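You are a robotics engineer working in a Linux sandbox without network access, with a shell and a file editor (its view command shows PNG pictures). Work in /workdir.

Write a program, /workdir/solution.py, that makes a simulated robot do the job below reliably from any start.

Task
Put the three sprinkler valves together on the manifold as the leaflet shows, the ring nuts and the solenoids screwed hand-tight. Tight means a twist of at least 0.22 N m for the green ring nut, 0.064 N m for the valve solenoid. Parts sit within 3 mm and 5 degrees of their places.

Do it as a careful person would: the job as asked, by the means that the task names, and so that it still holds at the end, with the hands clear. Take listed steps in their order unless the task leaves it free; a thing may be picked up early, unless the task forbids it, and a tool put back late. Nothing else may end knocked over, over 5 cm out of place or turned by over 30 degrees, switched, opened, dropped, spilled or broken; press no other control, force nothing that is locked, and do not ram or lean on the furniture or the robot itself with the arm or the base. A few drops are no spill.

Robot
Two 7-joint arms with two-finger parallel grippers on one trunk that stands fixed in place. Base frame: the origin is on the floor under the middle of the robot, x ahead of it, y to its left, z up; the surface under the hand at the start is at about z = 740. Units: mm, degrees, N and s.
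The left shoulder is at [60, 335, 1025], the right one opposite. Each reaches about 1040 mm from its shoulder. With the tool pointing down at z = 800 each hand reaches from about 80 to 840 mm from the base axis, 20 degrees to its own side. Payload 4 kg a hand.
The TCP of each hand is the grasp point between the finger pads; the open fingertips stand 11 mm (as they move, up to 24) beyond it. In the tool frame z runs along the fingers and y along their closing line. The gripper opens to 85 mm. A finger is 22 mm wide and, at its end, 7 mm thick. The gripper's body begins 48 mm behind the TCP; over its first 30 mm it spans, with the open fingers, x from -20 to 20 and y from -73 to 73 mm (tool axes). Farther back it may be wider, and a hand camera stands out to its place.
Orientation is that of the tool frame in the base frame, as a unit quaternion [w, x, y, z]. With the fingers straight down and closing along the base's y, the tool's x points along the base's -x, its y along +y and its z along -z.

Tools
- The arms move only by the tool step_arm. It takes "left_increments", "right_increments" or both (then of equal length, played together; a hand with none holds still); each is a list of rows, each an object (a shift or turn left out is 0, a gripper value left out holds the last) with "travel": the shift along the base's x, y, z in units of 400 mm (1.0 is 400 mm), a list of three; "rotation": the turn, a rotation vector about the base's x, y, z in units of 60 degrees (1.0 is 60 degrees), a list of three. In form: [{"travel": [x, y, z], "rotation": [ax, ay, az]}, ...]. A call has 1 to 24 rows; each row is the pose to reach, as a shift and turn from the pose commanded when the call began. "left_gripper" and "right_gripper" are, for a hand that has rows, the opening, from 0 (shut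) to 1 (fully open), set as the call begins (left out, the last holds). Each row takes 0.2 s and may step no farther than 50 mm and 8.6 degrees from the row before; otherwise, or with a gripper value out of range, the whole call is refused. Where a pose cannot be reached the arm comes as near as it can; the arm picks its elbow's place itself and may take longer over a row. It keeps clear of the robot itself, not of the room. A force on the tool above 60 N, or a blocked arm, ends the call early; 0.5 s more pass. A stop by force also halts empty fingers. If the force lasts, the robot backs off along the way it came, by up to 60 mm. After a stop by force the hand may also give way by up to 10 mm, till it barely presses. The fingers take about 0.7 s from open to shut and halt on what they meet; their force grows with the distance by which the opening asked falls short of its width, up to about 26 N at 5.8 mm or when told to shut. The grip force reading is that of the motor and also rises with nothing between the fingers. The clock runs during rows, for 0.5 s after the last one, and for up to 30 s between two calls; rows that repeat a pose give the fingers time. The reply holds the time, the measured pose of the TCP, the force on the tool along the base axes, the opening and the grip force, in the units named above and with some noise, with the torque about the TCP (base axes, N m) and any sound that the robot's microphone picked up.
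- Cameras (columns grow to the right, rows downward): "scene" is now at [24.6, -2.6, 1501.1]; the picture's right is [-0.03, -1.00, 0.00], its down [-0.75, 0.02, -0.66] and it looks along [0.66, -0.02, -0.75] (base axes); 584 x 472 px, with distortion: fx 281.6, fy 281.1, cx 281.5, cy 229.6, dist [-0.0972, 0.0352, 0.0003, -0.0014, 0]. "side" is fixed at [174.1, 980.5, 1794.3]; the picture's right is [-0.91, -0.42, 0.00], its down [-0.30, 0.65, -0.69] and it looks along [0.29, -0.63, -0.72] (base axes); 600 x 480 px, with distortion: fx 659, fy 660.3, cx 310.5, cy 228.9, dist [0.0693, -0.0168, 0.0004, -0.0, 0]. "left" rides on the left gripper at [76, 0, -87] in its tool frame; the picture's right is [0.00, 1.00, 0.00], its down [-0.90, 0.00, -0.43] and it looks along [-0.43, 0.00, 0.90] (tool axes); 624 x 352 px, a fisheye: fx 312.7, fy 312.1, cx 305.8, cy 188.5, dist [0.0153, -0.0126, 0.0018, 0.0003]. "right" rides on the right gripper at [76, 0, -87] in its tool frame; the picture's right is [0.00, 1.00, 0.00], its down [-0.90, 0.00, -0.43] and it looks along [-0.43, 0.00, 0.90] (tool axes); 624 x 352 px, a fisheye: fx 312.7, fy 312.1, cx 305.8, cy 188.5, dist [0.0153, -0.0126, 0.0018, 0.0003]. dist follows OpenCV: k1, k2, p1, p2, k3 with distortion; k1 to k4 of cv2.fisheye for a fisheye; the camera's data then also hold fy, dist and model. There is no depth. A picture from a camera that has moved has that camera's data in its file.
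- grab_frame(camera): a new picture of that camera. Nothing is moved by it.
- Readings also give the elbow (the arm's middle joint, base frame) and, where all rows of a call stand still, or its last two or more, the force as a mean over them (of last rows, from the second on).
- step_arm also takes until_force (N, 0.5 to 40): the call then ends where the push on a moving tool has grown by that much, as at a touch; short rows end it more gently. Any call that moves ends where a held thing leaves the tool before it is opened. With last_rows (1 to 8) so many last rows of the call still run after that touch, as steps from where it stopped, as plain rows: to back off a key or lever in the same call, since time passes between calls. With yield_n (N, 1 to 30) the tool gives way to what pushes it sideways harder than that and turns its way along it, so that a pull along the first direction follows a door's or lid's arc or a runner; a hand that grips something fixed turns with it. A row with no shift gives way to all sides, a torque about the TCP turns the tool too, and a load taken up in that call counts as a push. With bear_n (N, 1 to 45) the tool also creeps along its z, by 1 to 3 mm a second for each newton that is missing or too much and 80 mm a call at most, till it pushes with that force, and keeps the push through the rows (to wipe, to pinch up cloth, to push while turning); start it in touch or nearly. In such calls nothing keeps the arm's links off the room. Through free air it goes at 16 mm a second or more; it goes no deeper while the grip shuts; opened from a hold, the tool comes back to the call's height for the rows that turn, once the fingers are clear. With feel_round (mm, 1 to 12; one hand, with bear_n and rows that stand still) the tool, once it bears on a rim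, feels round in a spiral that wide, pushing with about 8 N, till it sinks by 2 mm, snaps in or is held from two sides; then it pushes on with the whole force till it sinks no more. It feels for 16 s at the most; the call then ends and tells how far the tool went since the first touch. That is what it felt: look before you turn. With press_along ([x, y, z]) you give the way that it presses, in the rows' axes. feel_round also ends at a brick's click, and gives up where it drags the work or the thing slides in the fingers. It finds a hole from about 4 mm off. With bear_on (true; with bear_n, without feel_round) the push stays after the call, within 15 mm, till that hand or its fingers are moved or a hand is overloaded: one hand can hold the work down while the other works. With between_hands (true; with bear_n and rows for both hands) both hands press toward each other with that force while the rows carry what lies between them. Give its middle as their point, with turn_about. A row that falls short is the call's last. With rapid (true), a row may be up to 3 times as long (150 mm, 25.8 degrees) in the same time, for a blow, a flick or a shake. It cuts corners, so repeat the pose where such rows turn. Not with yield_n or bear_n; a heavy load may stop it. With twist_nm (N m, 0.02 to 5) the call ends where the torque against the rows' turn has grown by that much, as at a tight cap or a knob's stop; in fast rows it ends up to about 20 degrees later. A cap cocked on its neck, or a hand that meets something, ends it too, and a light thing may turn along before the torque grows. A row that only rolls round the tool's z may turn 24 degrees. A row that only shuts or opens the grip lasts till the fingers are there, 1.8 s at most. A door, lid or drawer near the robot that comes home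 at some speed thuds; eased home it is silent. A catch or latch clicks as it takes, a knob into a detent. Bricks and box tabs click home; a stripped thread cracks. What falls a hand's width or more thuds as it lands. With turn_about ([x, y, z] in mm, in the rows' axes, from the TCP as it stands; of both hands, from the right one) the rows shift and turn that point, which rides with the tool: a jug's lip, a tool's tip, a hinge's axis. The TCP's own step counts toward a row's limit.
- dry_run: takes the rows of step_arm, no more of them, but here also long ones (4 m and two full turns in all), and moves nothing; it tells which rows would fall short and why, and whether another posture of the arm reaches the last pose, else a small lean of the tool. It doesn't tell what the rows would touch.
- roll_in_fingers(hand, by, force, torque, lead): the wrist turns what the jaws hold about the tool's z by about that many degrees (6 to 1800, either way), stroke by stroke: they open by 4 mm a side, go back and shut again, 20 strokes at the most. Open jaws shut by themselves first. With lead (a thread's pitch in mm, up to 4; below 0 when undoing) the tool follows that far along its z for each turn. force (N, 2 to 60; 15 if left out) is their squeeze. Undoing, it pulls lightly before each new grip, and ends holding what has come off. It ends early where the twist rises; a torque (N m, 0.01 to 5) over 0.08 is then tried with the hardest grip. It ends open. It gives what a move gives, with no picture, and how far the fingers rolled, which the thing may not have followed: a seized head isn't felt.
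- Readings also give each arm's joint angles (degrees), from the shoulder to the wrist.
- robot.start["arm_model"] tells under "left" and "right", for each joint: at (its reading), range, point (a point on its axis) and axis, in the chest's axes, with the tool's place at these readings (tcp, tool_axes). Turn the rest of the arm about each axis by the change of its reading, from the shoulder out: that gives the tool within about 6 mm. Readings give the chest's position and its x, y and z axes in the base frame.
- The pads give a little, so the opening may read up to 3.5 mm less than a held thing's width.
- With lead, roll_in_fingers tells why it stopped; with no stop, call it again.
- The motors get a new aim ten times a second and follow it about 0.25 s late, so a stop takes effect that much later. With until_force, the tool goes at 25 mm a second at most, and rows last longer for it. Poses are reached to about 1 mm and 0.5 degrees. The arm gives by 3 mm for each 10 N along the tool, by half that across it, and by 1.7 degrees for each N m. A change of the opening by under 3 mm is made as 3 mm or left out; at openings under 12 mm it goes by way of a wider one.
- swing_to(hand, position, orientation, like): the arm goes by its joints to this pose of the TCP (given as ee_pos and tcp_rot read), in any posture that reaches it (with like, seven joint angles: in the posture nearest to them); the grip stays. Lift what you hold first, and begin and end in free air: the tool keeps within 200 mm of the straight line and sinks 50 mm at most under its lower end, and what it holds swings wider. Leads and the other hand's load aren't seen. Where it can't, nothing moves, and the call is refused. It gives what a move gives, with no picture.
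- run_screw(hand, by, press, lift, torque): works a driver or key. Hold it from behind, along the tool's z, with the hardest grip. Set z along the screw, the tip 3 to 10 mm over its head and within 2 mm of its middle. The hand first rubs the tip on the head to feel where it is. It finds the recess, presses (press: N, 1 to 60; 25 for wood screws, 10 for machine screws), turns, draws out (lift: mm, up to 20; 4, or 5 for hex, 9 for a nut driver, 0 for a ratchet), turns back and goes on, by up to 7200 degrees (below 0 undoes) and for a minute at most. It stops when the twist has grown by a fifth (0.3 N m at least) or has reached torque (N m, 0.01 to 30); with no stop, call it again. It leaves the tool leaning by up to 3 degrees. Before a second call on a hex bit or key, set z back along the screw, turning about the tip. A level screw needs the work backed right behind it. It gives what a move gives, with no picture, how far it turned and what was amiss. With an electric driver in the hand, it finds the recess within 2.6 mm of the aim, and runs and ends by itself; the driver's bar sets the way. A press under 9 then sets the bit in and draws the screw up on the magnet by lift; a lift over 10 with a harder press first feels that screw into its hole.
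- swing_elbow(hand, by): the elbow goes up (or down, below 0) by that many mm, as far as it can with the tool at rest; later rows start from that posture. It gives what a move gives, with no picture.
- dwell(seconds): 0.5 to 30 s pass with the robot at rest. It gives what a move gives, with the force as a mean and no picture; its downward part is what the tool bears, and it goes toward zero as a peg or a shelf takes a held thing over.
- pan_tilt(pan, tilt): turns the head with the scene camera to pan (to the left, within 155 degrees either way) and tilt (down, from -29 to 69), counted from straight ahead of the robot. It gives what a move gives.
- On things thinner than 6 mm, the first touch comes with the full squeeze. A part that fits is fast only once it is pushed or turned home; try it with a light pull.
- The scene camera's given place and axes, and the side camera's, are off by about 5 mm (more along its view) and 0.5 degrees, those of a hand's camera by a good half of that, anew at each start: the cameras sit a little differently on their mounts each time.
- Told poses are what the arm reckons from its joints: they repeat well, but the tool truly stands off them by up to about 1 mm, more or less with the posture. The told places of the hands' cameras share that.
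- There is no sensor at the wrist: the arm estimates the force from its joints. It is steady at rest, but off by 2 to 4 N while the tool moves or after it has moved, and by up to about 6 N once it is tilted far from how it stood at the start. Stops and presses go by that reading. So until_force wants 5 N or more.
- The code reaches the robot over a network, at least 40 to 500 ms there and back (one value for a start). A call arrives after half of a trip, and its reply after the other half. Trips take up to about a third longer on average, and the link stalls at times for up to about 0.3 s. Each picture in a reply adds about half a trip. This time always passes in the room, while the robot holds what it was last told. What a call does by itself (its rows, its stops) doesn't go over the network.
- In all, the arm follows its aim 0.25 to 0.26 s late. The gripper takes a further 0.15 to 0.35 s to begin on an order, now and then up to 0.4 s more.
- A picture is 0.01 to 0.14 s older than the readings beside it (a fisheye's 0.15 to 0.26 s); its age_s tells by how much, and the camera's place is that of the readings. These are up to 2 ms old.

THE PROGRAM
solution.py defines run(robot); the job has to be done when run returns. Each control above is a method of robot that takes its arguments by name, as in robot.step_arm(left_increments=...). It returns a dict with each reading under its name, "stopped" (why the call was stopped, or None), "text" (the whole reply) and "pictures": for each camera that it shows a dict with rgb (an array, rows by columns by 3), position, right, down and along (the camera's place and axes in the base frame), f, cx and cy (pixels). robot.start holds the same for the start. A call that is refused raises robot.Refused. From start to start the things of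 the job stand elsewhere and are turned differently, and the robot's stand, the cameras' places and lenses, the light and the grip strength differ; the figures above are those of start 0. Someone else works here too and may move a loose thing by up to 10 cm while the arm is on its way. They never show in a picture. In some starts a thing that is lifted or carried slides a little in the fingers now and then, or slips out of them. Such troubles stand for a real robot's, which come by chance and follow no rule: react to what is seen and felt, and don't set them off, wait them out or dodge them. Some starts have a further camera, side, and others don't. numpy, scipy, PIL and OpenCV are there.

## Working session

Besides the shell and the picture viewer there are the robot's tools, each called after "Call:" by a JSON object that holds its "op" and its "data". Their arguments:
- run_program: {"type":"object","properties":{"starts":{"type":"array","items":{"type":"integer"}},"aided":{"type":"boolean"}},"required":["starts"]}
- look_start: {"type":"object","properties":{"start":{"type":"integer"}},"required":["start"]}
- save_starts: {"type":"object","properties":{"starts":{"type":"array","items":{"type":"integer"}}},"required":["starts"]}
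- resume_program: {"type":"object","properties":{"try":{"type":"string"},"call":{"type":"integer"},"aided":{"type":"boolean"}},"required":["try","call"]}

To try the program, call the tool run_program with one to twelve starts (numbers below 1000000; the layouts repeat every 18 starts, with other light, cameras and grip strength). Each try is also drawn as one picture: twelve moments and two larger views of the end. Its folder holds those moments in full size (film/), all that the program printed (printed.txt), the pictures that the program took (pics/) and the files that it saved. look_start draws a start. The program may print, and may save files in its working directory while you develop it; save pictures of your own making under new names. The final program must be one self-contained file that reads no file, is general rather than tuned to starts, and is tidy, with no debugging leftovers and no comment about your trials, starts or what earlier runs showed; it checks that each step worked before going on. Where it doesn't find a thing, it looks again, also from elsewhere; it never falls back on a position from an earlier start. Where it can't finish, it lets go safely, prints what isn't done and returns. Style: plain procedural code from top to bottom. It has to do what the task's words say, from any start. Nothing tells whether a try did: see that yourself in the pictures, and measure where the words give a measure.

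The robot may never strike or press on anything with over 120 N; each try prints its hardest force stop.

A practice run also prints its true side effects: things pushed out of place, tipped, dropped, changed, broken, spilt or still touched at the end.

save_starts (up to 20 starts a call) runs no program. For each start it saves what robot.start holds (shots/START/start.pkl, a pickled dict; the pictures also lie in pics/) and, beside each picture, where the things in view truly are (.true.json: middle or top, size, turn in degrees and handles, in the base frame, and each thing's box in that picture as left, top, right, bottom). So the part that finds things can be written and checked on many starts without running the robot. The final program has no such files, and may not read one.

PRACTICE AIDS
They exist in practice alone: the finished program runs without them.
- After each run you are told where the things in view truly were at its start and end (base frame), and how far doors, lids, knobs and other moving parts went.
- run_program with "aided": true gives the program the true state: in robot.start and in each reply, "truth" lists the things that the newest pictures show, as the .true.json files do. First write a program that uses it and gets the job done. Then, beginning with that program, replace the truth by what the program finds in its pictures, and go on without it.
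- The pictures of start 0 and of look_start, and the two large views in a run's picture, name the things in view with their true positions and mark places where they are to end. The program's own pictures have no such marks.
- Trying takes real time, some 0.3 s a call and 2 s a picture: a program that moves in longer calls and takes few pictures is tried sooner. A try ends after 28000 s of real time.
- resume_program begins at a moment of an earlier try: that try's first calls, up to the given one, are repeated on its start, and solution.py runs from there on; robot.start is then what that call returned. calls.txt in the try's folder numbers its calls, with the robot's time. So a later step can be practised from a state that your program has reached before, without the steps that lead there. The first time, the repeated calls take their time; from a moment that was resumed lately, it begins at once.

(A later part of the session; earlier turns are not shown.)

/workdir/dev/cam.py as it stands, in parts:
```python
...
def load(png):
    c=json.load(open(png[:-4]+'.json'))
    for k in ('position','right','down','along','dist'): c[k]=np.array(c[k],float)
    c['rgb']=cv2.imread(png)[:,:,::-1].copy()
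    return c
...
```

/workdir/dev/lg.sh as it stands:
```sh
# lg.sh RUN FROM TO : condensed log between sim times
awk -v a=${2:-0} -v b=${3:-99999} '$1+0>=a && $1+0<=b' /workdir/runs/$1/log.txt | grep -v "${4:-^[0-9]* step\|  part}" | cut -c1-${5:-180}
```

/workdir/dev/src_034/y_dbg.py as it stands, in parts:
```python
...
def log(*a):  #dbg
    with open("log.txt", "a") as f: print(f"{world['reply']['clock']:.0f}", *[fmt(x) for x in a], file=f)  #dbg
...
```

Call:
{"op": "run_program", "data": {"starts": [209,212,213,214,215,216,217,218,219,220,221,222], "aided": true}}

```text
start 209: the program ran to its end; ended at 1761 s after 883 calls; force stops 0; side effects: none; picture: runs/035_start209/film.png
truly, at the start (base frame, mm): sprinkler manifold middle [635.0, 76.0, 773.0], turned -90.0 degrees; valve diaphragm middle [516.0, 374.0, 753.0], turned -128.0 degrees; valve spring middle [522.0, 145.0, 749.0], turned 71.0 degrees; valve bonnet middle [497.0, -120.0, 756.0], turned 64.0 degrees; valve diaphragm middle [871.0, 364.0, 753.0], turned -5.0 degrees; valve spring middle [641.0, 284.0, 749.0], turned -156.0 degrees; valve bonnet middle [579.0, -161.0, 756.0], turned -50.0 degrees; valve diaphragm middle [595.0, 487.0, 753.0], turned 79.0 degrees; valve spring middle [763.0, 174.0, 749.0], turned 82.0 degrees; valve bonnet middle [760.0, -152.0, 756.0], turned 158.0 degrees; green ring nut middle [454.0, -210.0, 749.0], turned 19.0 degrees; valve solenoid middle [455.0, 368.0, 754.0], turned 12.0 degrees; green ring nut middle [495.0, -346.0, 749.0], turned 15.0 degrees; valve solenoid middle [550.0, 292.0, 754.0], turned 180.0 degrees; green ring nut middle [593.0, -269.0, 749.0], turned 72.0 degrees; valve solenoid middle [762.0, -43.0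, 754.0], turned -92.0 degrees
truly, at the end (base frame, mm): sprinkler manifold middle [634.0, 79.0, 773.0], turned -91.0 degrees; valve diaphragm middle [620.0, 174.0, 800.0], turned -159.0 degrees; valve spring middle [619.0, 79.0, 808.0], turned 70.0 degrees; valve bonnet middle [620.0, 174.0, 816.0], turned 94.0 degrees; valve diaphragm middle [618.0, -16.0, 800.0], turned -52.0 degrees; valve spring middle [621.0, 174.0, 808.0], turned -173.0 degrees; valve bonnet middle [619.0, 79.0, 816.0], turned -21.0 degrees; valve diaphragm middle [619.0, 79.0, 800.0], turned 35.0 degrees; valve spring middle [617.0, -16.0, 808.0], turned 51.0 degrees; valve bonnet middle [618.0, -16.0, 816.0], turned 173.0 degrees; green ring nut middle [620.0, 174.0, 805.0], turned -123.0 degrees; valve solenoid middle [620.0, 174.0, 849.0], turned 155.0 degrees; green ring nut middle [619.0, 79.0, 805.0], turned 146.0 degrees; valve solenoid middle [618.0, -16.0, 849.0], turned -143.0 degrees; green ring nut middle [618.0, -16.0, 805.0], turned -145.0 degrees; valve solenoid middle [619.0, 79.0, 849.0], turned 22.0 degrees
All three valves are built, and their ring nuts and solenoids are tight.

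start 212: the program ran to its end; ended at 1911 s after 821 calls; force stops 0; side effects: none; picture: runs/035_start212/film.png
truly, at the start (base frame, mm): sprinkler manifold middle [651.0, 49.0, 773.0], turned -103.0 degrees; valve diaphragm middle [695.0, 346.0, 753.0], turned -115.0 degrees; valve spring middle [521.0, 283.0, 749.0], turned -173.0 degrees; valve bonnet middle [498.0, -54.0, 756.0], turned 96.0 degrees; valve diaphragm middle [759.0, 260.0, 753.0], turned 65.0 degrees; valve spring middle [603.0, 400.0, 749.0], turned -6.0 degrees; valve bonnet middle [728.0, -199.0, 756.0], turned -149.0 degrees; valve diaphragm middle [576.0, 276.0, 753.0], turned 174.0 degrees; valve spring middle [787.0, 413.0, 749.0], turned 143.0 degrees; valve bonnet middle [650.0, -168.0, 756.0], turned -35.0 degrees; green ring nut middle [541.0, -202.0, 749.0], turned -60.0 degrees; valve solenoid middle [556.0, 484.0, 754.0], turned 167.0 degrees; green ring nut middle [420.0, -47.0, 749.0], turned -96.0 degrees; valve solenoid middle [454.0, 418.0, 754.0], turned 55.0 degrees; green ring nut middle [429.0, -151.0, 749.0], turned 89.0 degrees; valve solenoid middle [401.0, 0.0, 754.0], turned 57.0 degrees
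truly, at the end (base frame, mm): sprinkler manifold middle [661.0, 28.0, 773.0], turned -105.0 degrees; valve spring middle [672.0, 125.0, 808.0], turned 173.0 degrees; valve bonnet middle [671.0, 124.0, 816.0], turned 126.0 degrees; valve diaphragm middle [647.0, 32.0, 800.0], turned 35.0 degrees; valve spring middle [647.0, 32.0, 808.0], turned -37.0 degrees; valve bonnet middle [647.0, 32.0, 816.0], turned -120.0 degrees; valve diaphragm middle [623.0, -60.0, 800.0], turned 143.0 degrees; valve bonnet middle [622.0, -60.0, 816.0], turned -6.0 degrees; green ring nut middle [623.0, -60.0, 805.0], turned 98.0 degrees; valve solenoid middle [671.0, 124.0, 849.0], turned -134.0 degrees; green ring nut middle [647.0, 32.0, 805.0], turned 93.0 degrees; valve solenoid middle [647.0, 32.0, 849.0], turned -176.0 degrees; green ring nut middle [671.0, 124.0, 805.0], turned -64.0 degrees; valve solenoid middle [622.0, -60.0, 849.0], turned -8.0 degrees
All three valves are built, and their ring nuts and solenoids are tight.

start 213: the program ran to its end; ended at 1990 s after 926 calls; force stops 0; side effects: none; picture: runs/035_start213/film.png
truly, at the start (base frame, mm): sprinkler manifold middle [439.0, 176.0, 773.0], turned -106.0 degrees; valve diaphragm middle [253.0, 480.0, 753.0], turned -104.0 degrees; valve spring middle [255.0, 384.0, 749.0], turned -20.0 degrees; valve bonnet middle [656.0, -161.0, 756.0], turned -127.0 degrees; valve diaphragm middle [534.0, 401.0, 753.0], turned -100.0 degrees; valve spring middle [269.0, 279.0, 749.0], turned -6.0 degrees; valve bonnet middle [289.0, -79.0, 756.0], turned -166.0 degrees; valve diaphragm middle [426.0, 453.0, 753.0], turned 179.0 degrees; valve spring middle [421.0, 543.0, 749.0], turned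 113.0 degrees; valve bonnet middle [480.0, -221.0, 756.0], turned -96.0 degrees; green ring nut middle [265.0, -218.0, 749.0], turned -73.0 degrees; valve solenoid middle [227.0, 228.0, 754.0], turned 1.0 degrees; green ring nut middle [457.0, -96.0, 749.0], turned 15.0 degrees; valve solenoid middle [311.0, 484.0, 754.0], turned 120.0 degrees; green ring nut middle [577.0, -65.0, 749.0], turned -72.0 degrees; valve solenoid middle [233.0, 64.0, 754.0], turned -179.0 degrees
truly, at the end (base frame, mm): sprinkler manifold middle [436.0, 174.0, 773.0], turned -106.0 degrees; valve diaphragm middle [395.0, 87.0, 800.0], turned -177.0 degrees; valve spring middle [395.0, 87.0, 808.0], turned -94.0 degrees; valve bonnet middle [396.0, 87.0, 816.0], turned -107.0 degrees; valve diaphragm middle [448.0, 270.0, 800.0], turned -116.0 degrees; valve spring middle [422.0, 179.0, 808.0], turned -35.0 degrees; valve bonnet middle [448.0, 270.0, 816.0], turned -122.0 degrees; valve diaphragm middle [422.0, 179.0, 800.0], turned 135.0 degrees; valve spring middle [448.0, 270.0, 808.0], turned 67.0 degrees; valve bonnet middle [422.0, 178.0, 816.0], turned -50.0 degrees; green ring nut middle [396.0, 87.0, 805.0], turned 130.0 degrees; valve solenoid middle [396.0, 87.0, 849.0], turned -125.0 degrees; green ring nut middle [422.0, 178.0, 805.0], turned -156.0 degrees; valve solenoid middle [448.0, 270.0, 849.0], turned 67.0 degrees; green ring nut middle [448.0, 269.0, 805.0], turned 129.0 degrees; valve solenoid middle [422.0, 178.0, 849.0], turned 64.0 degrees
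All three valves are built, and their ring nuts and solenoids are tight.

start 214: the program ran to its end; ended at 1458 s after 646 calls; force stops 0; side effects: none; picture: runs/035_start214/film.png
truly, at the start (base frame, mm): sprinkler manifold middle [480.0, 200.0, 773.0], turned -90.0 degrees; valve diaphragm middle [562.0, 472.0, 753.0], turned 108.0 degrees; valve spring middle [555.0, 554.0, 749.0], turned 15.0 degrees; valve bonnet middle [613.0, 87.0, 756.0], turned 179.0 degrees; valve diaphragm middle [408.0, 423.0, 753.0], turned 172.0 degrees; valve spring middle [595.0, 289.0, 749.0], turned 178.0 degrees; valve bonnet middle [318.0, -26.0, 756.0], turned -40.0 degrees; valve diaphragm middle [328.0, 426.0, 753.0], turned 91.0 degrees; valve spring middle [265.0, 321.0, 749.0], turned -28.0 degrees; valve bonnet middle [589.0, -129.0, 756.0], turned -142.0 degrees; green ring nut middle [359.0, -218.0, 749.0], turned -23.0 degrees; valve solenoid middle [371.0, 525.0, 754.0], turned -122.0 degrees; green ring nut middle [403.0, -38.0, 749.0], turned -69.0 degrees; valve solenoid middle [255.0, -33.0, 754.0], turned 71.0 degrees; green ring nut middle [544.0, -26.0, 749.0], turned 165.0 degrees; valve solenoid middle [356.0, 64.0, 754.0], turned 23.0 degrees
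truly, at the end (base frame, mm): sprinkler manifold middle [475.0, 194.0, 773.0], turned -91.0 degrees; valve diaphragm middle [461.0, 194.0, 800.0], turned 77.0 degrees; valve spring middle [461.0, 288.0, 808.0], turned -17.0 degrees; valve bonnet middle [461.0, 194.0, 816.0], turned 179.0 degrees; valve diaphragm middle [462.0, 289.0, 800.0], turned 154.0 degrees; valve spring middle [461.0, 193.0, 808.0], turned 164.0 degrees; valve bonnet middle [459.0, 99.0, 816.0], turned -25.0 degrees; valve diaphragm middle [459.0, 98.0, 800.0], turned 48.0 degrees; valve spring middle [458.0, 98.0, 808.0], turned -45.0 degrees; valve bonnet middle [462.0, 289.0, 816.0], turned -110.0 degrees; green ring nut middle [459.0, 99.0, 805.0], turned 178.0 degrees; valve solenoid middle [462.0, 289.0, 849.0], turned -131.0 degrees; green ring nut middle [462.0, 289.0, 805.0], turned 149.0 degrees; valve solenoid middle [459.0, 99.0, 849.0], turned 71.0 degrees; green ring nut middle [460.0, 194.0, 805.0], turned -7.0 degrees; valve solenoid middle [461.0, 194.0, 849.0], turned 63.0 degrees
All three valves are built, and their ring nuts and solenoids are tight.

start 215: the program ran to its end; ended at 1470 s after 716 calls; force stops 0; side effects: none; picture: runs/035_start215/film.png
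truly, at the start (base frame, mm): sprinkler manifold middle [520.0, 265.0, 773.0], turned 110.0 degrees; valve diaphragm middle [400.0, 572.0, 753.0], turned 78.0 degrees; valve spring middle [288.0, 458.0, 749.0], turned -167.0 degrees; valve bonnet middle [418.0, -262.0, 756.0], turned -163.0 degrees; valve diaphragm middle [510.0, 479.0, 753.0], turned 29.0 degrees; valve spring middle [292.0, 371.0, 749.0], turned 158.0 degrees; valve bonnet middle [340.0, 48.0, 756.0], turned 67.0 degrees; valve diaphragm middle [655.0, 484.0, 753.0], turned -135.0 degrees; valve spring middle [340.0, 456.0, 749.0], turned 0.0 degrees; valve bonnet middle [571.0, 33.0, 756.0], turned -72.0 degrees; green ring nut middle [493.0, -167.0, 749.0], turned 173.0 degrees; valve solenoid middle [273.0, -59.0, 754.0], turned 19.0 degrees; green ring nut middle [461.0, 34.0, 749.0], turned 165.0 degrees; valve solenoid middle [257.0, 58.0, 754.0], turned 161.0 degrees; green ring nut middle [600.0, -79.0, 749.0], turned 4.0 degrees; valve solenoid middle [431.0, -90.0, 754.0], turned -66.0 degrees
truly, at the end (base frame, mm): sprinkler manifold middle [521.0, 260.0, 773.0], turned 110.0 degrees; valve diaphragm middle [567.0, 176.0, 800.0], turned 17.0 degrees; valve spring middle [535.0, 265.0, 808.0], turned 133.0 degrees; valve bonnet middle [503.0, 353.0, 816.0], turned -142.0 degrees; valve diaphragm middle [535.0, 265.0, 800.0], turned 1.0 degrees; valve spring middle [502.0, 353.0, 808.0], turned 137.0 degrees; valve bonnet middle [567.0, 175.0, 816.0], turned 97.0 degrees; valve diaphragm middle [503.0, 354.0, 800.0], turned -149.0 degrees; valve spring middle [567.0, 175.0, 808.0], turned -45.0 degrees; valve bonnet middle [535.0, 265.0, 816.0], turned -56.0 degrees; green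 ring nut middle [503.0, 354.0, 805.0], turned 38.0 degrees; valve solenoid middle [503.0, 353.0, 849.0], turned 36.0 degrees; green ring nut middle [567.0, 175.0, 805.0], turned -6.0 degrees; valve solenoid middle [535.0, 265.0, 849.0], turned -131.0 degrees; green ring nut middle [535.0, 265.0, 805.0], turned -153.0 degrees; valve solenoid middle [567.0, 175.0, 849.0], turned -93.0 degrees
All three valves are built, and their ring nuts and solenoids are tight.

start 216: the program ran to its end; ended at 1834 s after 891 calls; force stops 0; side effects: none; picture: runs/035_start216/film.png
truly, at the start (base frame, mm): sprinkler manifold middle [551.0, 62.0, 773.0], turned 92.0 degrees; valve diaphragm middle [514.0, 290.0, 753.0], turned -30.0 degrees; valve spring middle [590.0, 322.0, 749.0], turned -148.0 degrees; valve bonnet middle [345.0, -60.0, 756.0], turned -176.0 degrees; valve diaphragm middle [781.0, 388.0, 753.0], turned 146.0 degrees; valve spring middle [430.0, 165.0, 749.0], turned 166.0 degrees; valve bonnet middle [403.0, -154.0, 756.0], turned -100.0 degrees; valve diaphragm middle [678.0, 109.0, 753.0], turned -14.0 degrees; valve spring middle [656.0, 330.0, 749.0], turned 119.0 degrees; valve bonnet middle [587.0, -146.0, 756.0], turned 110.0 degrees; green ring nut middle [500.0, -233.0, 749.0], turned 78.0 degrees; valve solenoid middle [461.0, -151.0, 754.0], turned -124.0 degrees; green ring nut middle [413.0, -340.0, 749.0], turned 122.0 degrees; valve solenoid middle [404.0, 223.0, 754.0], turned -44.0 degrees; green ring nut middle [636.0, -281.0, 749.0], turned -90.0 degrees; valve solenoid middle [330.0, 359.0, 754.0], turned -30.0 degrees
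truly, at the end (base frame, mm): sprinkler manifold middle [558.0, 27.0, 773.0], turned 89.0 degrees; valve diaphragm middle [574.0, 26.0, 800.0], turned -60.0 degrees; valve spring middle [573.0, -68.0, 808.0], turned 166.0 degrees; valve bonnet middle [573.0, 27.0, 816.0], turned -161.0 degrees; valve diaphragm middle [575.0, 121.0, 800.0], turned 116.0 degrees; valve spring middle [574.0, 27.0, 808.0], turned 148.0 degrees; valve bonnet middle [573.0, -69.0, 816.0], turned -93.0 degrees; valve diaphragm middle [573.0, -68.0, 800.0], turned -31.0 degrees; valve spring middle [574.0, 122.0, 808.0], turned 88.0 degrees; valve bonnet middle [574.0, 121.0, 816.0], turned -105.0 degrees; green ring nut middle [573.0, 26.0, 805.0], turned -63.0 degrees; valve solenoid middle [573.0, -69.0, 849.0], turned 83.0 degrees; green ring nut middle [572.0, -69.0, 805.0], turned -7.0 degrees; valve solenoid middle [573.0, 27.0, 849.0], turned 23.0 degrees; green ring nut middle [574.0, 121.0, 805.0], turned -9.0 degrees; valve solenoid middle [574.0, 121.0, 849.0], turned 95.0 degrees
All three valves are built, and their ring nuts and solenoids are tight.

start 217: the program ran to its end; ended at 1564 s after 779 calls; force stops 0; side effects: valve solenoid on the floor; picture: runs/035_start217/film.png
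truly, at the start (base frame, mm): sprinkler manifold middle [480.0, 200.0, 773.0], turned -90.0 degrees; valve diaphragm middle [422.0, 447.0, 753.0], turned 149.0 degrees; valve spring middle [621.0, 433.0, 749.0], turned -94.0 degrees; valve bonnet middle [708.0, -20.0, 756.0], turned 65.0 degrees; valve diaphragm middle [633.0, 188.0, 753.0], turned -148.0 degrees; valve spring middle [615.0, 269.0, 749.0], turned -152.0 degrees; valve bonnet middle [328.0, -157.0, 756.0], turned -97.0 degrees; valve diaphragm middle [631.0, 337.0, 753.0], turned 20.0 degrees; valve spring middle [351.0, 585.0, 749.0], turned 122.0 degrees; valve bonnet middle [354.0, -59.0, 756.0], turned 142.0 degrees; green ring nut middle [468.0, -222.0, 749.0], turned -71.0 degrees; valve solenoid middle [329.0, 327.0, 754.0], turned -51.0 degrees; green ring nut middle [444.0, -76.0, 749.0], turned -171.0 degrees; valve solenoid middle [268.0, 276.0, 754.0], turned 148.0 degrees; green ring nut middle [546.0, -129.0, 749.0], turned -90.0 degrees; valve solenoid middle [347.0, 93.0, 754.0], turned 85.0 degrees
truly, at the end (base frame, mm): sprinkler manifold middle [481.0, 202.0, 773.0], turned -91.0 degrees; valve diaphragm middle [467.0, 297.0, 800.0], turned 118.0 degrees; valve spring middle [466.0, 203.0, 808.0], turned -124.0 degrees; valve bonnet middle [464.0, 107.0, 816.0], turned 50.0 degrees; valve diaphragm middle [465.0, 107.0, 800.0], turned -178.0 degrees; valve spring middle [465.0, 107.0, 808.0], turned 178.0 degrees; valve bonnet middle [466.0, 202.0, 816.0], turned -63.0 degrees; valve spring middle [467.0, 297.0, 808.0], turned 74.0 degrees; valve bonnet middle [467.0, 297.0, 816.0], turned -169.0 degrees; green ring nut middle [465.0, 107.0, 805.0], turned 148.0 degrees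; valve solenoid middle [467.0, 297.0, 849.0], turned -94.0 degrees; green ring nut middle [466.0, 202.0, 805.0], turned 32.0 degrees; valve solenoid middle [-290.0, 456.0, 14.0], turned 76.0 degrees; green ring nut middle [467.0, 297.0, 805.0], turned 113.0 degrees; valve solenoid middle [466.0, 202.0, 849.0], turned 37.0 degrees; hose clip middle [820.0, -410.0, 746.0], turned -20.0 degrees
Giving up: no solenoid within reach
Not done: BEDS solenoid

start 218: the program ran to its end; ended at 1896 s after 834 calls; force stops 0; side effects: none; picture: runs/035_start218/film.png
truly, at the start (base frame, mm): sprinkler manifold middle [510.0, 94.0, 773.0], turned 87.0 degrees; valve diaphragm middle [415.0, 415.0, 753.0], turned 96.0 degrees; valve spring middle [421.0, 532.0, 749.0], turned 119.0 degrees; valve bonnet middle [403.0, -203.0, 756.0], turned 70.0 degrees; valve diaphragm middle [332.0, 266.0, 753.0], turned 168.0 degrees; valve spring middle [482.0, 300.0, 749.0], turned 53.0 degrees; valve bonnet middle [375.0, -87.0, 756.0], turned 175.0 degrees; valve diaphragm middle [586.0, 436.0, 753.0], turned -168.0 degrees; valve spring middle [443.0, 315.0, 749.0], turned 84.0 degrees; valve bonnet middle [654.0, -77.0, 756.0], turned -61.0 degrees; green ring nut middle [410.0, -293.0, 749.0], turned 84.0 degrees; valve solenoid middle [400.0, 353.0, 754.0], turned -25.0 degrees; green ring nut middle [572.0, -199.0, 749.0], turned 87.0 degrees; valve solenoid middle [346.0, 173.0, 754.0], turned 61.0 degrees; green ring nut middle [698.0, -228.0, 749.0], turned -97.0 degrees; valve solenoid middle [649.0, 24.0, 754.0], turned -166.0 degrees
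truly, at the end (base frame, mm): sprinkler manifold middle [515.0, 88.0, 773.0], turned 86.0 degrees; valve diaphragm middle [538.0, 182.0, 800.0], turned 62.0 degrees; valve spring middle [524.0, -9.0, 808.0], turned 81.0 degrees; valve bonnet middle [524.0, -8.0, 816.0], turned 79.0 degrees; valve diaphragm middle [524.0, -8.0, 800.0], turned 134.0 degrees; valve spring middle [538.0, 181.0, 808.0], turned 64.0 degrees; valve bonnet middle [531.0, 86.0, 816.0], turned -156.0 degrees; valve diaphragm middle [530.0, 87.0, 800.0], turned 145.0 degrees; valve spring middle [530.0, 87.0, 808.0], turned 52.0 degrees; valve bonnet middle [537.0, 182.0, 816.0], turned -49.0 degrees; green ring nut middle [530.0, 87.0, 805.0], turned -70.0 degrees; valve solenoid middle [524.0, -8.0, 849.0], turned 153.0 degrees; green ring nut middle [523.0, -8.0, 805.0], turned -91.0 degrees; valve solenoid middle [537.0, 182.0, 849.0], turned 33.0 degrees; green ring nut middle [537.0, 182.0, 805.0], turned 33.0 degrees; valve solenoid middle [531.0, 86.0, 849.0], turned -25.0 degrees
All three valves are built, and their ring nuts and solenoids are tight.

start 219: the program ran to its end; ended at 1786 s after 872 calls; force stops 0; side effects: none; picture: runs/035_start219/film.png
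truly, at the start (base frame, mm): sprinkler manifold middle [465.0, 151.0, 773.0], turned -98.0 degrees; valve diaphragm middle [544.0, 523.0, 753.0], turned -91.0 degrees; valve spring middle [599.0, 224.0, 749.0], turned 53.0 degrees; valve bonnet middle [322.0, -214.0, 756.0], turned 89.0 degrees; valve diaphragm middle [370.0, 473.0, 753.0], turned -98.0 degrees; valve spring middle [355.0, 395.0, 749.0], turned 178.0 degrees; valve bonnet middle [323.0, -325.0, 756.0], turned 84.0 degrees; valve diaphragm middle [576.0, 388.0, 753.0], turned -55.0 degrees; valve spring middle [511.0, 430.0, 749.0], turned 14.0 degrees; valve bonnet middle [520.0, -132.0, 756.0], turned -95.0 degrees; green ring nut middle [428.0, -139.0, 749.0], turned -58.0 degrees; valve solenoid middle [218.0, 304.0, 754.0], turned 34.0 degrees; green ring nut middle [302.0, -127.0, 749.0], turned -57.0 degrees; valve solenoid middle [205.0, -131.0, 754.0], turned 176.0 degrees; green ring nut middle [559.0, -247.0, 749.0], turned 146.0 degrees; valve solenoid middle [315.0, 333.0, 754.0], turned -6.0 degrees
truly, at the end (base frame, mm): sprinkler manifold middle [471.0, 152.0, 773.0], turned -97.0 degrees; valve diaphragm middle [468.0, 248.0, 800.0], turned -116.0 degrees; valve spring middle [444.0, 59.0, 808.0], turned 111.0 degrees; valve bonnet middle [456.0, 154.0, 816.0], turned 138.0 degrees; valve diaphragm middle [445.0, 59.0, 800.0], turned 177.0 degrees; valve spring middle [456.0, 154.0, 808.0], turned 143.0 degrees; valve bonnet middle [445.0, 59.0, 816.0], turned 120.0 degrees; valve diaphragm middle [456.0, 154.0, 800.0], turned -82.0 degrees; valve spring middle [467.0, 248.0, 808.0], turned -13.0 degrees; valve bonnet middle [468.0, 248.0, 816.0], turned -65.0 degrees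; green ring nut middle [456.0, 154.0, 805.0], turned 149.0 degrees; valve solenoid middle [445.0, 59.0, 849.0], turned -30.0 degrees; green ring nut middle [468.0, 248.0, 805.0], turned 161.0 degrees; valve solenoid middle [456.0, 154.0, 849.0], turned 9.0 degrees; green ring nut middle [445.0, 59.0, 805.0], turned -69.0 degrees; valve solenoid middle [468.0, 248.0, 849.0], turned 65.0 degrees
All three valves are built, and their ring nuts and solenoids are tight.

start 220: the program ran to its end; ended at 2070 s after 847 calls; force stops 0; side effects: none; picture: runs/035_start220/film.png
truly, at the start (base frame, mm): sprinkler manifold middle [530.0, 150.0, 773.0], turned -90.0 degrees; valve diaphragm middle [411.0, 351.0, 753.0], turned -89.0 degrees; valve spring middle [678.0, 221.0, 749.0], turned 70.0 degrees; valve bonnet middle [460.0, -55.0, 756.0], turned 112.0 degrees; valve diaphragm middle [600.0, 394.0, 753.0], turned 80.0 degrees; valve spring middle [328.0, 302.0, 749.0], turned 48.0 degrees; valve bonnet middle [342.0, -4.0, 756.0], turned 137.0 degrees; valve diaphragm middle [748.0, 500.0, 753.0], turned -134.0 degrees; valve spring middle [658.0, 325.0, 749.0], turned 3.0 degrees; valve bonnet middle [645.0, -42.0, 756.0], turned -176.0 degrees; green ring nut middle [337.0, -228.0, 749.0], turned -113.0 degrees; valve solenoid middle [409.0, 503.0, 754.0], turned 170.0 degrees; green ring nut middle [463.0, -251.0, 749.0], turned 140.0 degrees; valve solenoid middle [425.0, 83.0, 754.0], turned -12.0 degrees; green ring nut middle [567.0, -136.0, 749.0], turned -138.0 degrees; valve solenoid middle [474.0, -147.0, 754.0], turned -43.0 degrees
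truly, at the end (base frame, mm): sprinkler manifold middle [535.0, 153.0, 773.0], turned -93.0 degrees; valve diaphragm middle [515.0, 59.0, 800.0], turned -118.0 degrees; valve spring middle [520.0, 154.0, 808.0], turned 134.0 degrees; valve bonnet middle [526.0, 248.0, 816.0], turned 149.0 degrees; valve diaphragm middle [526.0, 248.0, 800.0], turned 66.0 degrees; valve spring middle [516.0, 59.0, 808.0], turned 45.0 degrees; valve bonnet middle [514.0, 59.0, 816.0], turned 156.0 degrees; valve diaphragm middle [520.0, 154.0, 800.0], turned -169.0 degrees; valve spring middle [525.0, 248.0, 808.0], turned -6.0 degrees; valve bonnet middle [520.0, 153.0, 816.0], turned 135.0 degrees; green ring nut middle [520.0, 154.0, 805.0], turned -113.0 degrees; valve solenoid middle [520.0, 153.0, 849.0], turned -99.0 degrees; green ring nut middle [515.0, 59.0, 805.0], turned -2.0 degrees; valve solenoid middle [514.0, 59.0, 849.0], turned -32.0 degrees; green ring nut middle [526.0, 249.0, 805.0], turned 62.0 degrees; valve solenoid middle [526.0, 248.0, 849.0], turned -105.0 degrees
All three valves are built, and their ring nuts and solenoids are tight.

start 221: the program ran to its end; ended at 1698 s after 738 calls; force stops 0; side effects: none; picture: runs/035_start221/film.png
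truly, at the start (base frame, mm): sprinkler manifold middle [430.0, 250.0, 773.0], turned -90.0 degrees; valve diaphragm middle [306.0, 432.0, 753.0], turned 106.0 degrees; valve spring middle [218.0, 419.0, 749.0], turned -4.0 degrees; valve bonnet middle [373.0, 46.0, 756.0], turned -5.0 degrees; valve diaphragm middle [502.0, 460.0, 753.0], turned -31.0 degrees; valve spring middle [550.0, 297.0, 749.0], turned -81.0 degrees; valve bonnet middle [593.0, 226.0, 756.0], turned 46.0 degrees; valve diaphragm middle [522.0, 571.0, 753.0], turned 38.0 degrees; valve spring middle [423.0, 434.0, 749.0], turned 85.0 degrees; valve bonnet middle [577.0, 87.0, 756.0], turned -120.0 degrees; green ring nut middle [531.0, -8.0, 749.0], turned -31.0 degrees; valve solenoid middle [362.0, 588.0, 754.0], turned 39.0 degrees; green ring nut middle [303.0, -54.0, 749.0], turned -55.0 degrees; valve solenoid middle [243.0, 177.0, 754.0], turned -50.0 degrees; green ring nut middle [421.0, -92.0, 749.0], turned -120.0 degrees; valve solenoid middle [215.0, 42.0, 754.0], turned 141.0 degrees
truly, at the end (base frame, mm): sprinkler manifold middle [430.0, 250.0, 773.0], turned -90.0 degrees; valve diaphragm middle [415.0, 250.0, 800.0], turned 75.0 degrees; valve spring middle [415.0, 156.0, 808.0], turned 46.0 degrees; valve bonnet middle [415.0, 344.0, 816.0], turned 40.0 degrees; valve diaphragm middle [415.0, 345.0, 800.0], turned -39.0 degrees; valve spring middle [415.0, 345.0, 808.0], turned -76.0 degrees; valve bonnet middle [415.0, 250.0, 816.0], turned 46.0 degrees; valve diaphragm middle [415.0, 155.0, 800.0], turned -21.0 degrees; valve spring middle [414.0, 251.0, 808.0], turned 42.0 degrees; valve bonnet middle [415.0, 155.0, 816.0], turned -116.0 degrees; green ring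 nut middle [415.0, 155.0, 805.0], turned 69.0 degrees; valve solenoid middle [415.0, 344.0, 849.0], turned 68.0 degrees; green ring nut middle [415.0, 345.0, 805.0], turned 177.0 degrees; valve solenoid middle [415.0, 155.0, 849.0], turned -68.0 degrees; green ring nut middle [415.0, 250.0, 805.0], turned 51.0 degrees; valve solenoid middle [415.0, 250.0, 849.0], turned 135.0 degrees
All three valves are built, and their ring nuts and solenoids are tight.

start 222: the program ran to its end; ended at 1822 s after 769 calls; force stops 0; side effects: none; picture: runs/035_start222/film.png
truly, at the start (base frame, mm): sprinkler manifold middle [607.0, 245.0, 773.0], turned 77.0 degrees; valve diaphragm middle [634.0, 593.0, 753.0], turned 66.0 degrees; valve spring middle [460.0, 600.0, 749.0], turned 164.0 degrees; valve bonnet middle [552.0, 4.0, 756.0], turned 92.0 degrees; valve diaphragm middle [457.0, 461.0, 753.0], turned -170.0 degrees; valve spring middle [725.0, 503.0, 749.0], turned -124.0 degrees; valve bonnet middle [646.0, 3.0, 756.0], turned -59.0 degrees; valve diaphragm middle [550.0, 487.0, 753.0], turned -99.0 degrees; valve spring middle [698.0, 461.0, 749.0], turned 39.0 degrees; valve bonnet middle [391.0, 77.0, 756.0], turned -54.0 degrees; green ring nut middle [472.0, -12.0, 749.0], turned -63.0 degrees; valve solenoid middle [380.0, 416.0, 754.0], turned 14.0 degrees; green ring nut middle [516.0, -179.0, 749.0], turned -22.0 degrees; valve solenoid middle [405.0, 579.0, 754.0], turned -46.0 degrees; green ring nut middle [620.0, -89.0, 749.0], turned 77.0 degrees; valve solenoid middle [351.0, 289.0, 754.0], turned 178.0 degrees
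truly, at the end (base frame, mm): sprinkler manifold middle [605.0, 256.0, 773.0], turned 75.0 degrees; valve diaphragm middle [644.0, 344.0, 800.0], turned 38.0 degrees; valve spring middle [644.0, 345.0, 808.0], turned 135.0 degrees; valve bonnet middle [596.0, 161.0, 816.0], turned 108.0 degrees; valve diaphragm middle [619.0, 252.0, 800.0], turned 158.0 degrees; valve spring middle [620.0, 252.0, 808.0], turned -140.0 degrees; valve bonnet middle [620.0, 252.0, 816.0], turned -46.0 degrees; valve diaphragm middle [596.0, 161.0, 800.0], turned -129.0 degrees; valve spring middle [596.0, 162.0, 808.0], turned 12.0 degrees; valve bonnet middle [644.0, 344.0, 816.0], turned -11.0 degrees; green ring nut middle [620.0, 252.0, 805.0], turned 140.0 degrees; valve solenoid middle [596.0, 161.0, 849.0], turned 47.0 degrees; green ring nut middle [644.0, 344.0, 805.0], turned -150.0 degrees; valve solenoid middle [620.0, 252.0, 849.0], turned 136.0 degrees; green ring nut middle [595.0, 160.0, 805.0], turned -96.0 degrees; valve solenoid middle [644.0, 344.0, 849.0], turned -70.0 degrees
All three valves are built, and their ring nuts and solenoids are tight.
```

```bash
cd /workdir; grep -h TROUBLE runs/035_start217/log.txt | head -3; T=$(grep -h "TROUBLE.*slipped" runs/035_start217/log.txt | tail -1 | cut -d' ' -f1); bash dev/lg.sh 035_start217 $((T-45)) $((T+15)) "guess\| part " 200; python3 dev/slips.py 035
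```

```text
1195 TROUBLE the solenoid slipped out of the fingers
1414 TROUBLE the solenoid slipped out of the fingers
1461 TROUBLE no solenoid within reach
1370 step left 24 {bear_n: 12, twist_nm: 0.16} [ 466.7  202.5  863.8 -187.    -0.5] w 28.10 F [-4.2  0.8 12.3] J [  8  29 -13 106   9  45 -18]  
1370 twist solenoid 13.88 z 863.80 [0.08 0.16 0.15] 
1372 step left 24 {bear_n: 12, twist_nm: 0.16} [ 466.8  202.5  863.8 -188.5   -0.6] w 28.10 F [-0.5 -0.4 -1.8] J [  8  29 -13 106   9  45 -17] stopped in row 3 (left hand): the torque grew by the amou
1372 twist solenoid 1.49 z 863.80 [0.01 0.02 0.14] stopped in row 3 (left hand): the torque grew by the amount 
1373 step left 24 {bear_n: 12, twist_nm: 0.16} [ 466.8  202.5  863.8 -188.9   -0.7] w 28.10 F [-0.9 -0.1 -1.3] J [  8  29 -13 106   9  45 -17] stopped in row 3 (left hand): the torque grew by the amou
1373 twist solenoid 0.46 z 863.80 [-0.02  0.01  0.1 ] stopped in row 3 (left hand): the torque grew by the amount 
1374 step left 2 {} [ 466.8  202.5  863.8 -189.1   -0.7] w 28.10 F [-0.7 -0.3 -1.8] J [  8  29 -13 106   9  45 -17]  
1376 step left 4 {left_gripper: 0.52} [ 466.8  202.5  863.8 -189.1   -0.7] w 44.40 F [-0.8 -0.4 -1.8] J [  8  29 -13 106   9  45 -17]  
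1378 step left 6 {} [ 466.7  202.3  893.2 -189.1   -0.7] w 44.40 F [-1.1 -0.3 -2.5] J [  7  26 -14 104   8  50 -16]  
1381 step left 12 {} [ 480.2  203.2 1000.3 -178.3    0.1] w 44.40 F [-1.4  0.2 -1.6] J [  8  21 -12  90   4  70 -22]  
1381 VIEW 71 left
1381 manifold {at: [465.7 200.7   0. ], yaw: -88.75, fit: 0.74}
1381 on valve 0 solenoid [463.5 296.8 848.5] [-0.1   1.12  0.  ] share 0.65
1381 on valve 1 solenoid [465.9 201.3 848.5] [0.16 0.6  0.  ] share 0.67
1381 on valve 2 bonnet [468.6 106.1 816.5] [0.76 0.36 0.  ] share 0.68
1381 ===== build solenoid 2
1381 CHOICE solenoid [271.5 274.  754. ] right [271.5 274.  767.9 -30.    0. ] False 38.41
1388 step left 22 {left_gripper: 1.00} [ 349.8  569.2 1040.2 -140.8   -0.3] w 85.20 F [ 0.8 -1.5 -2.1] J [-31  10  10  97  -2  73   2]  
1390 step left 3 {left_gripper: 1.00} [ 350.3  570.8 1040.1 -141.     0.3] w 85.20 F [ 0.  -1.5 -1.8] J [-31  10  10  96  -2  74   3]  
1395 step right 22 {right_gripper: 0.79} [ 526.6   55.5 1040.3  -90.3    0.2] w 67.20 F [-1.5 -0.1 -1.2] J [41 44  4 42 -2 94 51]  
1400 step right 22 {right_gripper: 0.79} [297.  259.5 861.4 -29.9  -0.4] w 67.20 F [-0.8 -0.5 -0.8] J [65 54 -6 56  5 71 79]  
1401 step right 3 {right_gripper: 0.79} [297.4 259.  838.4 -29.9  -0. ] w 67.20 F [-1.6  0.1 -1.1] J [65 55 -6 57  6 68 79]  
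1401 VIEW 72 right
1401 measured solenoid [267.7 276.5 754. ] lean 90.00 59.73 like 0.73 TRUTH d=[ 0.32 -0.52  0.  ] tilt 90
1401 GRASP solenoid right [271.1 274.5 767.9 -30.3   0. ] False cost 38.16 opening 67
1405 step right 9 {right_gripper: 0.79} [270.7 274.7 809.6 -30.4   0.4] w 67.20 F [-2.4 -0.5 -0.4] J [68 58 -6 57  6 66 76]  
1410 step right 23 {until_force: 7} [271.  274.4 768.4 -30.4   0.1] w 67.20 F [-1.4  0.1 -0.2] J [68 61 -6 59  6 60 75]  
1412 step right 4 {right_gripper: 0.00} [271.1 274.8 768.8 -30.4   0. ] w 46.80 F [-1.3  0.1 -0.3] J [68 60 -6 59  6 60 75]  
1414 step right 6 {} [271.3 274.9 798.3 -30.4  -0.1] w 28.30 F [-0.9  0.2 -1.1] J [68 59 -7 57  6 64 76] stopped in row 6 (right hand): the held thing left the tool; the commanded pose is now the meas
1414 TROUBLE the solenoid slipped out of the fingers
1414 ===== build solenoid 2
1416 step right 4 {right_gripper: 0.50} [271.3 274.9 798.2 -30.4  -0.1] w 42.40 F [-1.   0.2 -1. ] J [68 59 -7 57  6 64 76]  heard: thud, thud
1418 step right 7 {} [271.2 274.8 838.6 -30.4  -0.1] w 42.40 F [-1.6 -0.2 -1.9] J [68 56 -7 55  6 69 76]  
1423 step right 23 {right_gripper: 1.00} [ 262.6  249.6 1009.1 -109.1  -10. ] w 84.80 F [-1.4 -0.5 -1.7] J [74 36  7 63 -5 71  3]  
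1423 VIEW 73 right
035_start212 418 solenoid at table 799 -> ('table', 754, 'tilt', 90, 'd', 59)
035_start213 1661 solenoid at table 799 -> ('table', 754, 'tilt', 90, 'd', 66)
035_start213 1738 solenoid at table 797 -> ('table', 754, 'tilt', 90, 'd', 36)
035_start215 740 bonnet at BOARD(-123,9) 936 -> ('table', 756, 'tilt', 0, 'd', 169)
035_start217 1195 solenoid at table 796 -> ('table', 754, 'tilt', 90, 'd', 57)
035_start217 1414 solenoid at table 798 -> ('table', 14, 'tilt', 90, 'd', 590)
035_start218 510 solenoid at table 813 -> ('table', 763, 'tilt', 180, 'd', 27)
035_start219 99 diaphragm at table 868 -> ('table', 752, 'tilt', 135, 'd', 112)
035_start220 205 bonnet at table 806 -> ('table', 756, 'tilt', 0, 'd', 8)
035_start220 1541 solenoid at table 797 -> ('table', 754, 'tilt', 90, 'd', 36)
```

```bash
cd /workdir && cat > dev/drift.py <<'EOF'
import sys,re,glob,pickle,numpy as np
np.set_printoptions(precision=0,suppress=True)
for run in sys.argv[1:]:
    last=None; L=open(f'/workdir/runs/{run}/log.txt').read().split('\n'); ev=[]
    for l in L:
        if re.search(r'^\d+ (rolled|twist|lowered)',l): ev.append(l.split()[1]+(l.split()[3][:3] if 'twist' in l.split()[1] else ''))
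        if '=====' in l: step=l[l.index('build'):] if 'build' in l else ''
        m=re.search(r'VIEW (\d+)',l)
        if m:
            d=pickle.load(open(f'/workdir/runs/{run}/view{int(m.group(1)):03d}.pkl','rb'))
            T=[t for t in d['truth'] or [] if 'manifold' in t['name']]
            if not T: continue
            c=np.array([*T[0]['centre'][:2],T[0].get('yaw',T[0].get('turn',0))],float)
            if last is not None and np.hypot(*(c-last)[:2])>1.9: print(run,l.split()[0],step,c-last,' '.join(ev))
            last=c; ev=[]
EOF
python3 dev/drift.py 035_start216 035_start212 035_start222
```

```text
035_start216 384 build nut 0 [1. 2. 0.] lowered rolled
035_start216 547 build solenoid 0 [ -4. -38.  -3.] lowered
035_start216 1136 build nut 1 [2. 1. 0.] lowered rolled
035_start216 1346 build nut 2 [0. 2. 0.] lowered rolled
035_start216 1554 build solenoid 1 [2. 0. 0.] lowered rolled
035_start212 381 build nut 0 [2. 0. 0.] twist42. twist43. twist43. twist43. twist13. twist0.2
035_start212 524 build solenoid 0 [  6. -18.  -2.] lowered
035_start212 1236 build nut 1 [ 2. -1. -1.] lowered rolled
035_start222 1193 build nut 2 [0. 2. 0.] lowered rolled
035_start222 1268 build nut 2 [-5.  6. -2.] twist42. twist43. twist43. twist43. twist12. twist12. twist28. twist0.1
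```

```bash
cd /workdir && bash dev/lg.sh 035_start216 505 575 "guess\| part " 215 | cut -c1-215; echo; bash dev/lg.sh 035_start212 505 545 "guess\| part " 215 | cut -c1-215
```

```text
506 step left 22 {left_gripper: 0.56} [ 479.5 -118.2  992.3 -269.7    0. ] w 47.90 F [ 0.7 -3.7  0.4] J [ 40  47 -19  47  14  88  36]  
508 step left 8 {left_gripper: 0.56} [ 480.2 -118.4  849.4   89.8   -0. ] w 47.90 F [-0.7 -0.8 -0.9] J [ 39  53 -18  62  15  67  34]  
508 VIEW 34 left
508 measured solenoid [ 480.8 -146.5  763.5] lean 0.00 0.00 like 0.59 TRUTH d=[-0.78 -0.53 -0.5 ] tilt 0
508 GRASP solenoid left [ 480.8 -146.5  779.7   90.     0. ] True cost 0.03 opening 47.60
511 step left 9 {left_gripper: 0.56} [ 481.1 -146.5  821.2   89.8    0. ] w 47.90 F [0.2 0.4 0.5] J [ 42  57 -17  58  16  66  33]  
516 step left 23 {until_force: 7} [ 480.4 -146.6  779.5 -269.7    0. ] w 47.90 F [ 0.3 -2.2  0.3] J [ 42  60 -17  59  16  62  32]  
518 step left 4 {left_gripper: 0.00} [ 480.5 -146.7  779.7 -269.7    0. ] w 27.70 F [ 0.6 -2.3  0. ] J [ 42  60 -17  59  16  62  32]  
520 step left 6 {} [ 481.  -146.4  810.4 -269.7    0. ] w 27.70 F [ 1.4 -1.2 -0.6] J [ 41  58 -17  58  16  66  33]  
524 step left 17 {} [ 561.6    7.9  893.8 -255.5   -0.2] w 27.70 F [ 0.8 -2.1 -1.3] J [ 25  47 -16  65  12  69  35]  
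524 VIEW 35 left
524 held solenoid shift -0.00 TRUTH in tool d=[ 1.  -0.2 24.6] tilt 0
524 on valve 0 bonnet [573.5 -30.3 816.5] [0.96 0.35 0.  ] share 0.61
526 step left 6 {} [ 574.3  -30.5  889.8 -254.8    0.5] w 27.70 F [-1.9  2.3  4.4] J [ 29  52 -14  55  12  74  33]  
528 step left 7 {} [ 574.8  -30.2  889.7 -254.7   -0.4] w 27.70 F [-5.4  5.9 21.7] J [ 29  52 -15  56  12  73  33]  
530 step left 18 {until_force: 7} [ 575.6  -30.2  889.7 -255.    -0.4] w 27.70 F [-1.2 -0.6 -0.5] J [ 29  52 -15  56  12  73  34] stopped in row 6 (left hand): the force on the tool changed by as much as was asked; 
531 step left 18 {until_force: 7} [ 573.3  -30.7  889.8 -255.    -0.3] w 27.70 F [-0.8 -1.5  1. ] J [ 29  52 -15  56  12  73  33] stopped in row 5 (left hand): the force on the tool changed by as much as was asked; 
531 lowered [573.5 -30.3 852.5] short 21.10 lateral [-0.27 -0.2 ]
532 step left 3 {} [ 573.7  -31.1  889.9 -255.     0.1] w 27.70 F [-1.9 -0.4  8.1] J [ 29  52 -15  55  12  74  34]  
532 TROUBLE the solenoid stops far above its place and needs a new grip
532 ===== build solenoid 0
532 SET DOWN solenoid [ 456.  -148.2  780.2   90.     0. ] lean 0.00 (628.11, 0.00, 59.12, 140.67, 1250.87)
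537 step left 16 {} [ 456.7 -148.5  803.4 -269.7   -0. ] w 27.70 F [-0.1  0.9 11.1] J [ 43  57 -16  63  16  62  30]  
538 step left 19 {until_force: 7} [ 456.2 -147.9  803.5   89.8   -0.2] w 27.70 F [ 0.  -1.1  0. ] J [ 43  56 -17  64  16  62  30] stopped in row 5 (left hand): the force on the tool changed by as much as was asked; 
540 step left 19 {until_force: 7} [ 455.2 -148.   803.6   89.9    0.2] w 27.70 F [ 0.8 -2.2 -0.3] J [ 43  57 -17  63  16  63  31] stopped in row 5 (left hand): the force on the tool changed by as much as was asked; 
542 step left 4 {left_gripper: 0.51} [ 455.2 -148.   803.6   89.9    0.2] w 43.90 F [ 0.8 -2.3 -0.3] J [ 43  57 -17  63  16  63  31]  
543 step left 6 {} [ 454.7 -147.3  833.1   89.8    0.2] w 43.90 F [ 0.8 -0.7 -0.7] J [ 43  54 -17  62  15  66  31]  
543 CHOICE solenoid [ 456.  -148.   763.5] left [ 456.  -148.   779.7   90.     0. ] True 0.02
547 step left 8 {left_gripper: 0.56} [ 456.4 -118.8  848.7   89.8    0.2] w 47.90 F [ 0.5 -1.7  0. ] J [ 40  51 -17  67  15  64  32]  
547 VIEW 36 left
547 measured solenoid [ 456.1 -146.2  763.5] lean 0.00 0.00 like 0.51 TRUTH d=[-1.08 -0.79 -0.5 ] tilt 0
547 GRASP solenoid left [ 456.1 -146.2  779.7   90.     0. ] True cost 0.02 opening 47.60
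551 step left 9 {left_gripper: 0.56} [ 455.9 -146.6  821.8 -269.6    0.1] w 47.90 F [ 0.  -1.  -0.6] J [ 43  55 -17  63  15  64  30]  
556 step left 23 {until_force: 7} [ 456.1 -145.5  779.4   89.9   -0.4] w 47.90 F [ 0.6 -2.5 -0.1] J [ 42  58 -16  65  16  59  30]  
558 step left 4 {left_gripper: 0.00} [ 456.1 -145.6  779.6   89.9   -0.4] w 27.70 F [ 0.6 -2.7  0.1] J [ 42  58 -16  65  16  59  30]  
560 step left 6 {} [ 455.6 -145.8  809.5   89.9   -0.4] w 27.70 F [ 0.2 -1.7 -1.6] J [ 42  56 -17  64  16  62  31]  
564 step left 17 {} [ 563.2    9.4  894.8 -255.1   -0.1] w 27.70 F [ 1.4 -0.9  0.4] J [ 25  47 -15  64  11  70  36]  
564 VIEW 37 left
564 held solenoid shift -0.00 TRUTH in tool d=[ 1.03 -0.51 -0.3 ] tilt 1
564 on valve 0 bonnet [578.7 -19.8 816.5] [ 5.18 10.49  0.  ] share 0.24
569 step left 21 {} [ 564.    64.  1000.2 -178.1    0. ] w 27.70 F [ 0.5 -1.7 -0.3] J [ 28  38   1  61  -1  81 -29]  
569 VIEW 38 left
569 manifold {at: [563.4  24.6   0. ], yaw: 88.00, fit: 0.73}
569 on valve 0 bonnet [563.8 -69.5 816.5] [3.78 0.79 0.  ] share 0.61
569 on valve 1 valve [564.8  25.8 795.4] [1.38 1.16 0.  ] share 0.64
569 on valve 2 valve [566.9 118.  795.4] [ 0.22 -1.54  0.  ] share 0.42
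574 step left 16 {} [ 524.5  -59.6  894.5 -194.9   -0.5] w 27.70 F [ 0.5 -1.   0.5] J [ 39  47  -3  63   2  70 -26]  
574 VIEW 39 left
574 held solenoid shift 1.20 TRUTH in tool d=[ 0.94  0.02 -1.79] tilt 1
574 on valve 0 bonnet [565.1 -69.3 816.5] [1.32 1.42 0.  ] share 0.54

506 step left 3 {} [ 660.   145.6  885.8 -255.    -0.3] w 27.50 F [-2.7  0.3 -1.4] J [16 51 -1 56  0 73 58]  
506 TROUBLE the solenoid stops far above its place and needs a new grip
506 ===== build solenoid 0
506 SET DOWN solenoid [671.9 308.1 780.5 120.    0.1] lean 0.00 (616.26, 0.11, 57.20, 122.62, 1260.36)
511 step left 16 {} [ 671.8  307.4  800.2 -239.8    0.4] w 27.50 F [-1.1 -1.3 -1.3] J [ 3 54  1 66 -1 59 58]  
513 step left 17 {until_force: 7} [ 672.1  307.9  797.5 -239.8   -0. ] w 27.50 F [-2.  -1.   1.1] J [ 2 54  1 67 -1 59 58] stopped in row 6 (left hand): the force on the tool changed by as much as was asked; the com
515 step left 16 {until_force: 7} [ 671.8  308.5  797.4 -239.8   -0.1] w 27.50 F [-2.4 -1.5  0.6] J [ 2 54  1 67 -1 59 58] stopped in row 5 (left hand): the force on the tool changed by as much as was asked; the com
517 step left 4 {left_gripper: 0.51} [ 671.9  308.5  797.4 -239.8   -0. ] w 43.20 F [-2.2 -1.4  0.6] J [ 2 54  1 67 -1 59 58]  
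519 step left 6 {} [ 671.8  308.5  827.7 -239.7    0.2] w 43.20 F [-1.3  0.4 -0.8] J [ 2 53  1 64 -1 63 58]  
519 CHOICE solenoid [672.  308.  763.5] left [672.  308.  779.7 120.    0. ] True 0.06
524 step left 8 {left_gripper: 0.56} [ 657.5  333.8  847.9 -240.3    0.1] w 47.90 F [-0.1 -1.6  1. ] J [ 0 49  0 68  0 63 61]  
524 VIEW 32 left
524 measured solenoid [671.7 308.5 763.5] lean 0.00 0.00 like 0.65 TRUTH d=[ 1.3   0.47 -0.5 ] tilt 0
524 GRASP solenoid left [671.7 308.5 779.7 120.    0. ] True cost 0.06 opening 47.60
528 step left 9 {left_gripper: 0.56} [ 671.7  308.2  821.8 -240.3    0.1] w 47.90 F [-1.2 -0.1  0.5] J [ 2 53  0 66  0 62 58]  
534 step left 23 {until_force: 7} [ 671.6  308.8  779.  -239.8    0.1] w 47.90 F [-0.6  0.1  1.1] J [ 2 56  0 67  0 57 58]  
536 step left 4 {left_gripper: 0.00} [ 671.8  308.8  779.5 -239.8    0.1] w 27.50 F [-0.4  0.2  1.2] J [ 2 56  0 67  0 57 58]  
538 step left 6 {} [ 671.6  308.9  809.2 -239.7    0.1] w 27.50 F [-0.7  1.3 -1.2] J [ 2 54  0 66  0 61 58]  
542 step left 15 {} [ 640.2  179.7  894.8 -239.7    0.1] w 27.50 F [-1.1  0.7 -0.1] J [15 46  1 64 -1 69 46]  
542 VIEW 33 left
542 held solenoid shift -0.00 TRUTH in tool d=[-0.04 -0.81 -0.2 ] tilt 0
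542 on valve 0 bonnet [666.5 135.7 816.5] [ 6.62 -9.53  0.  ] share 0.27
```

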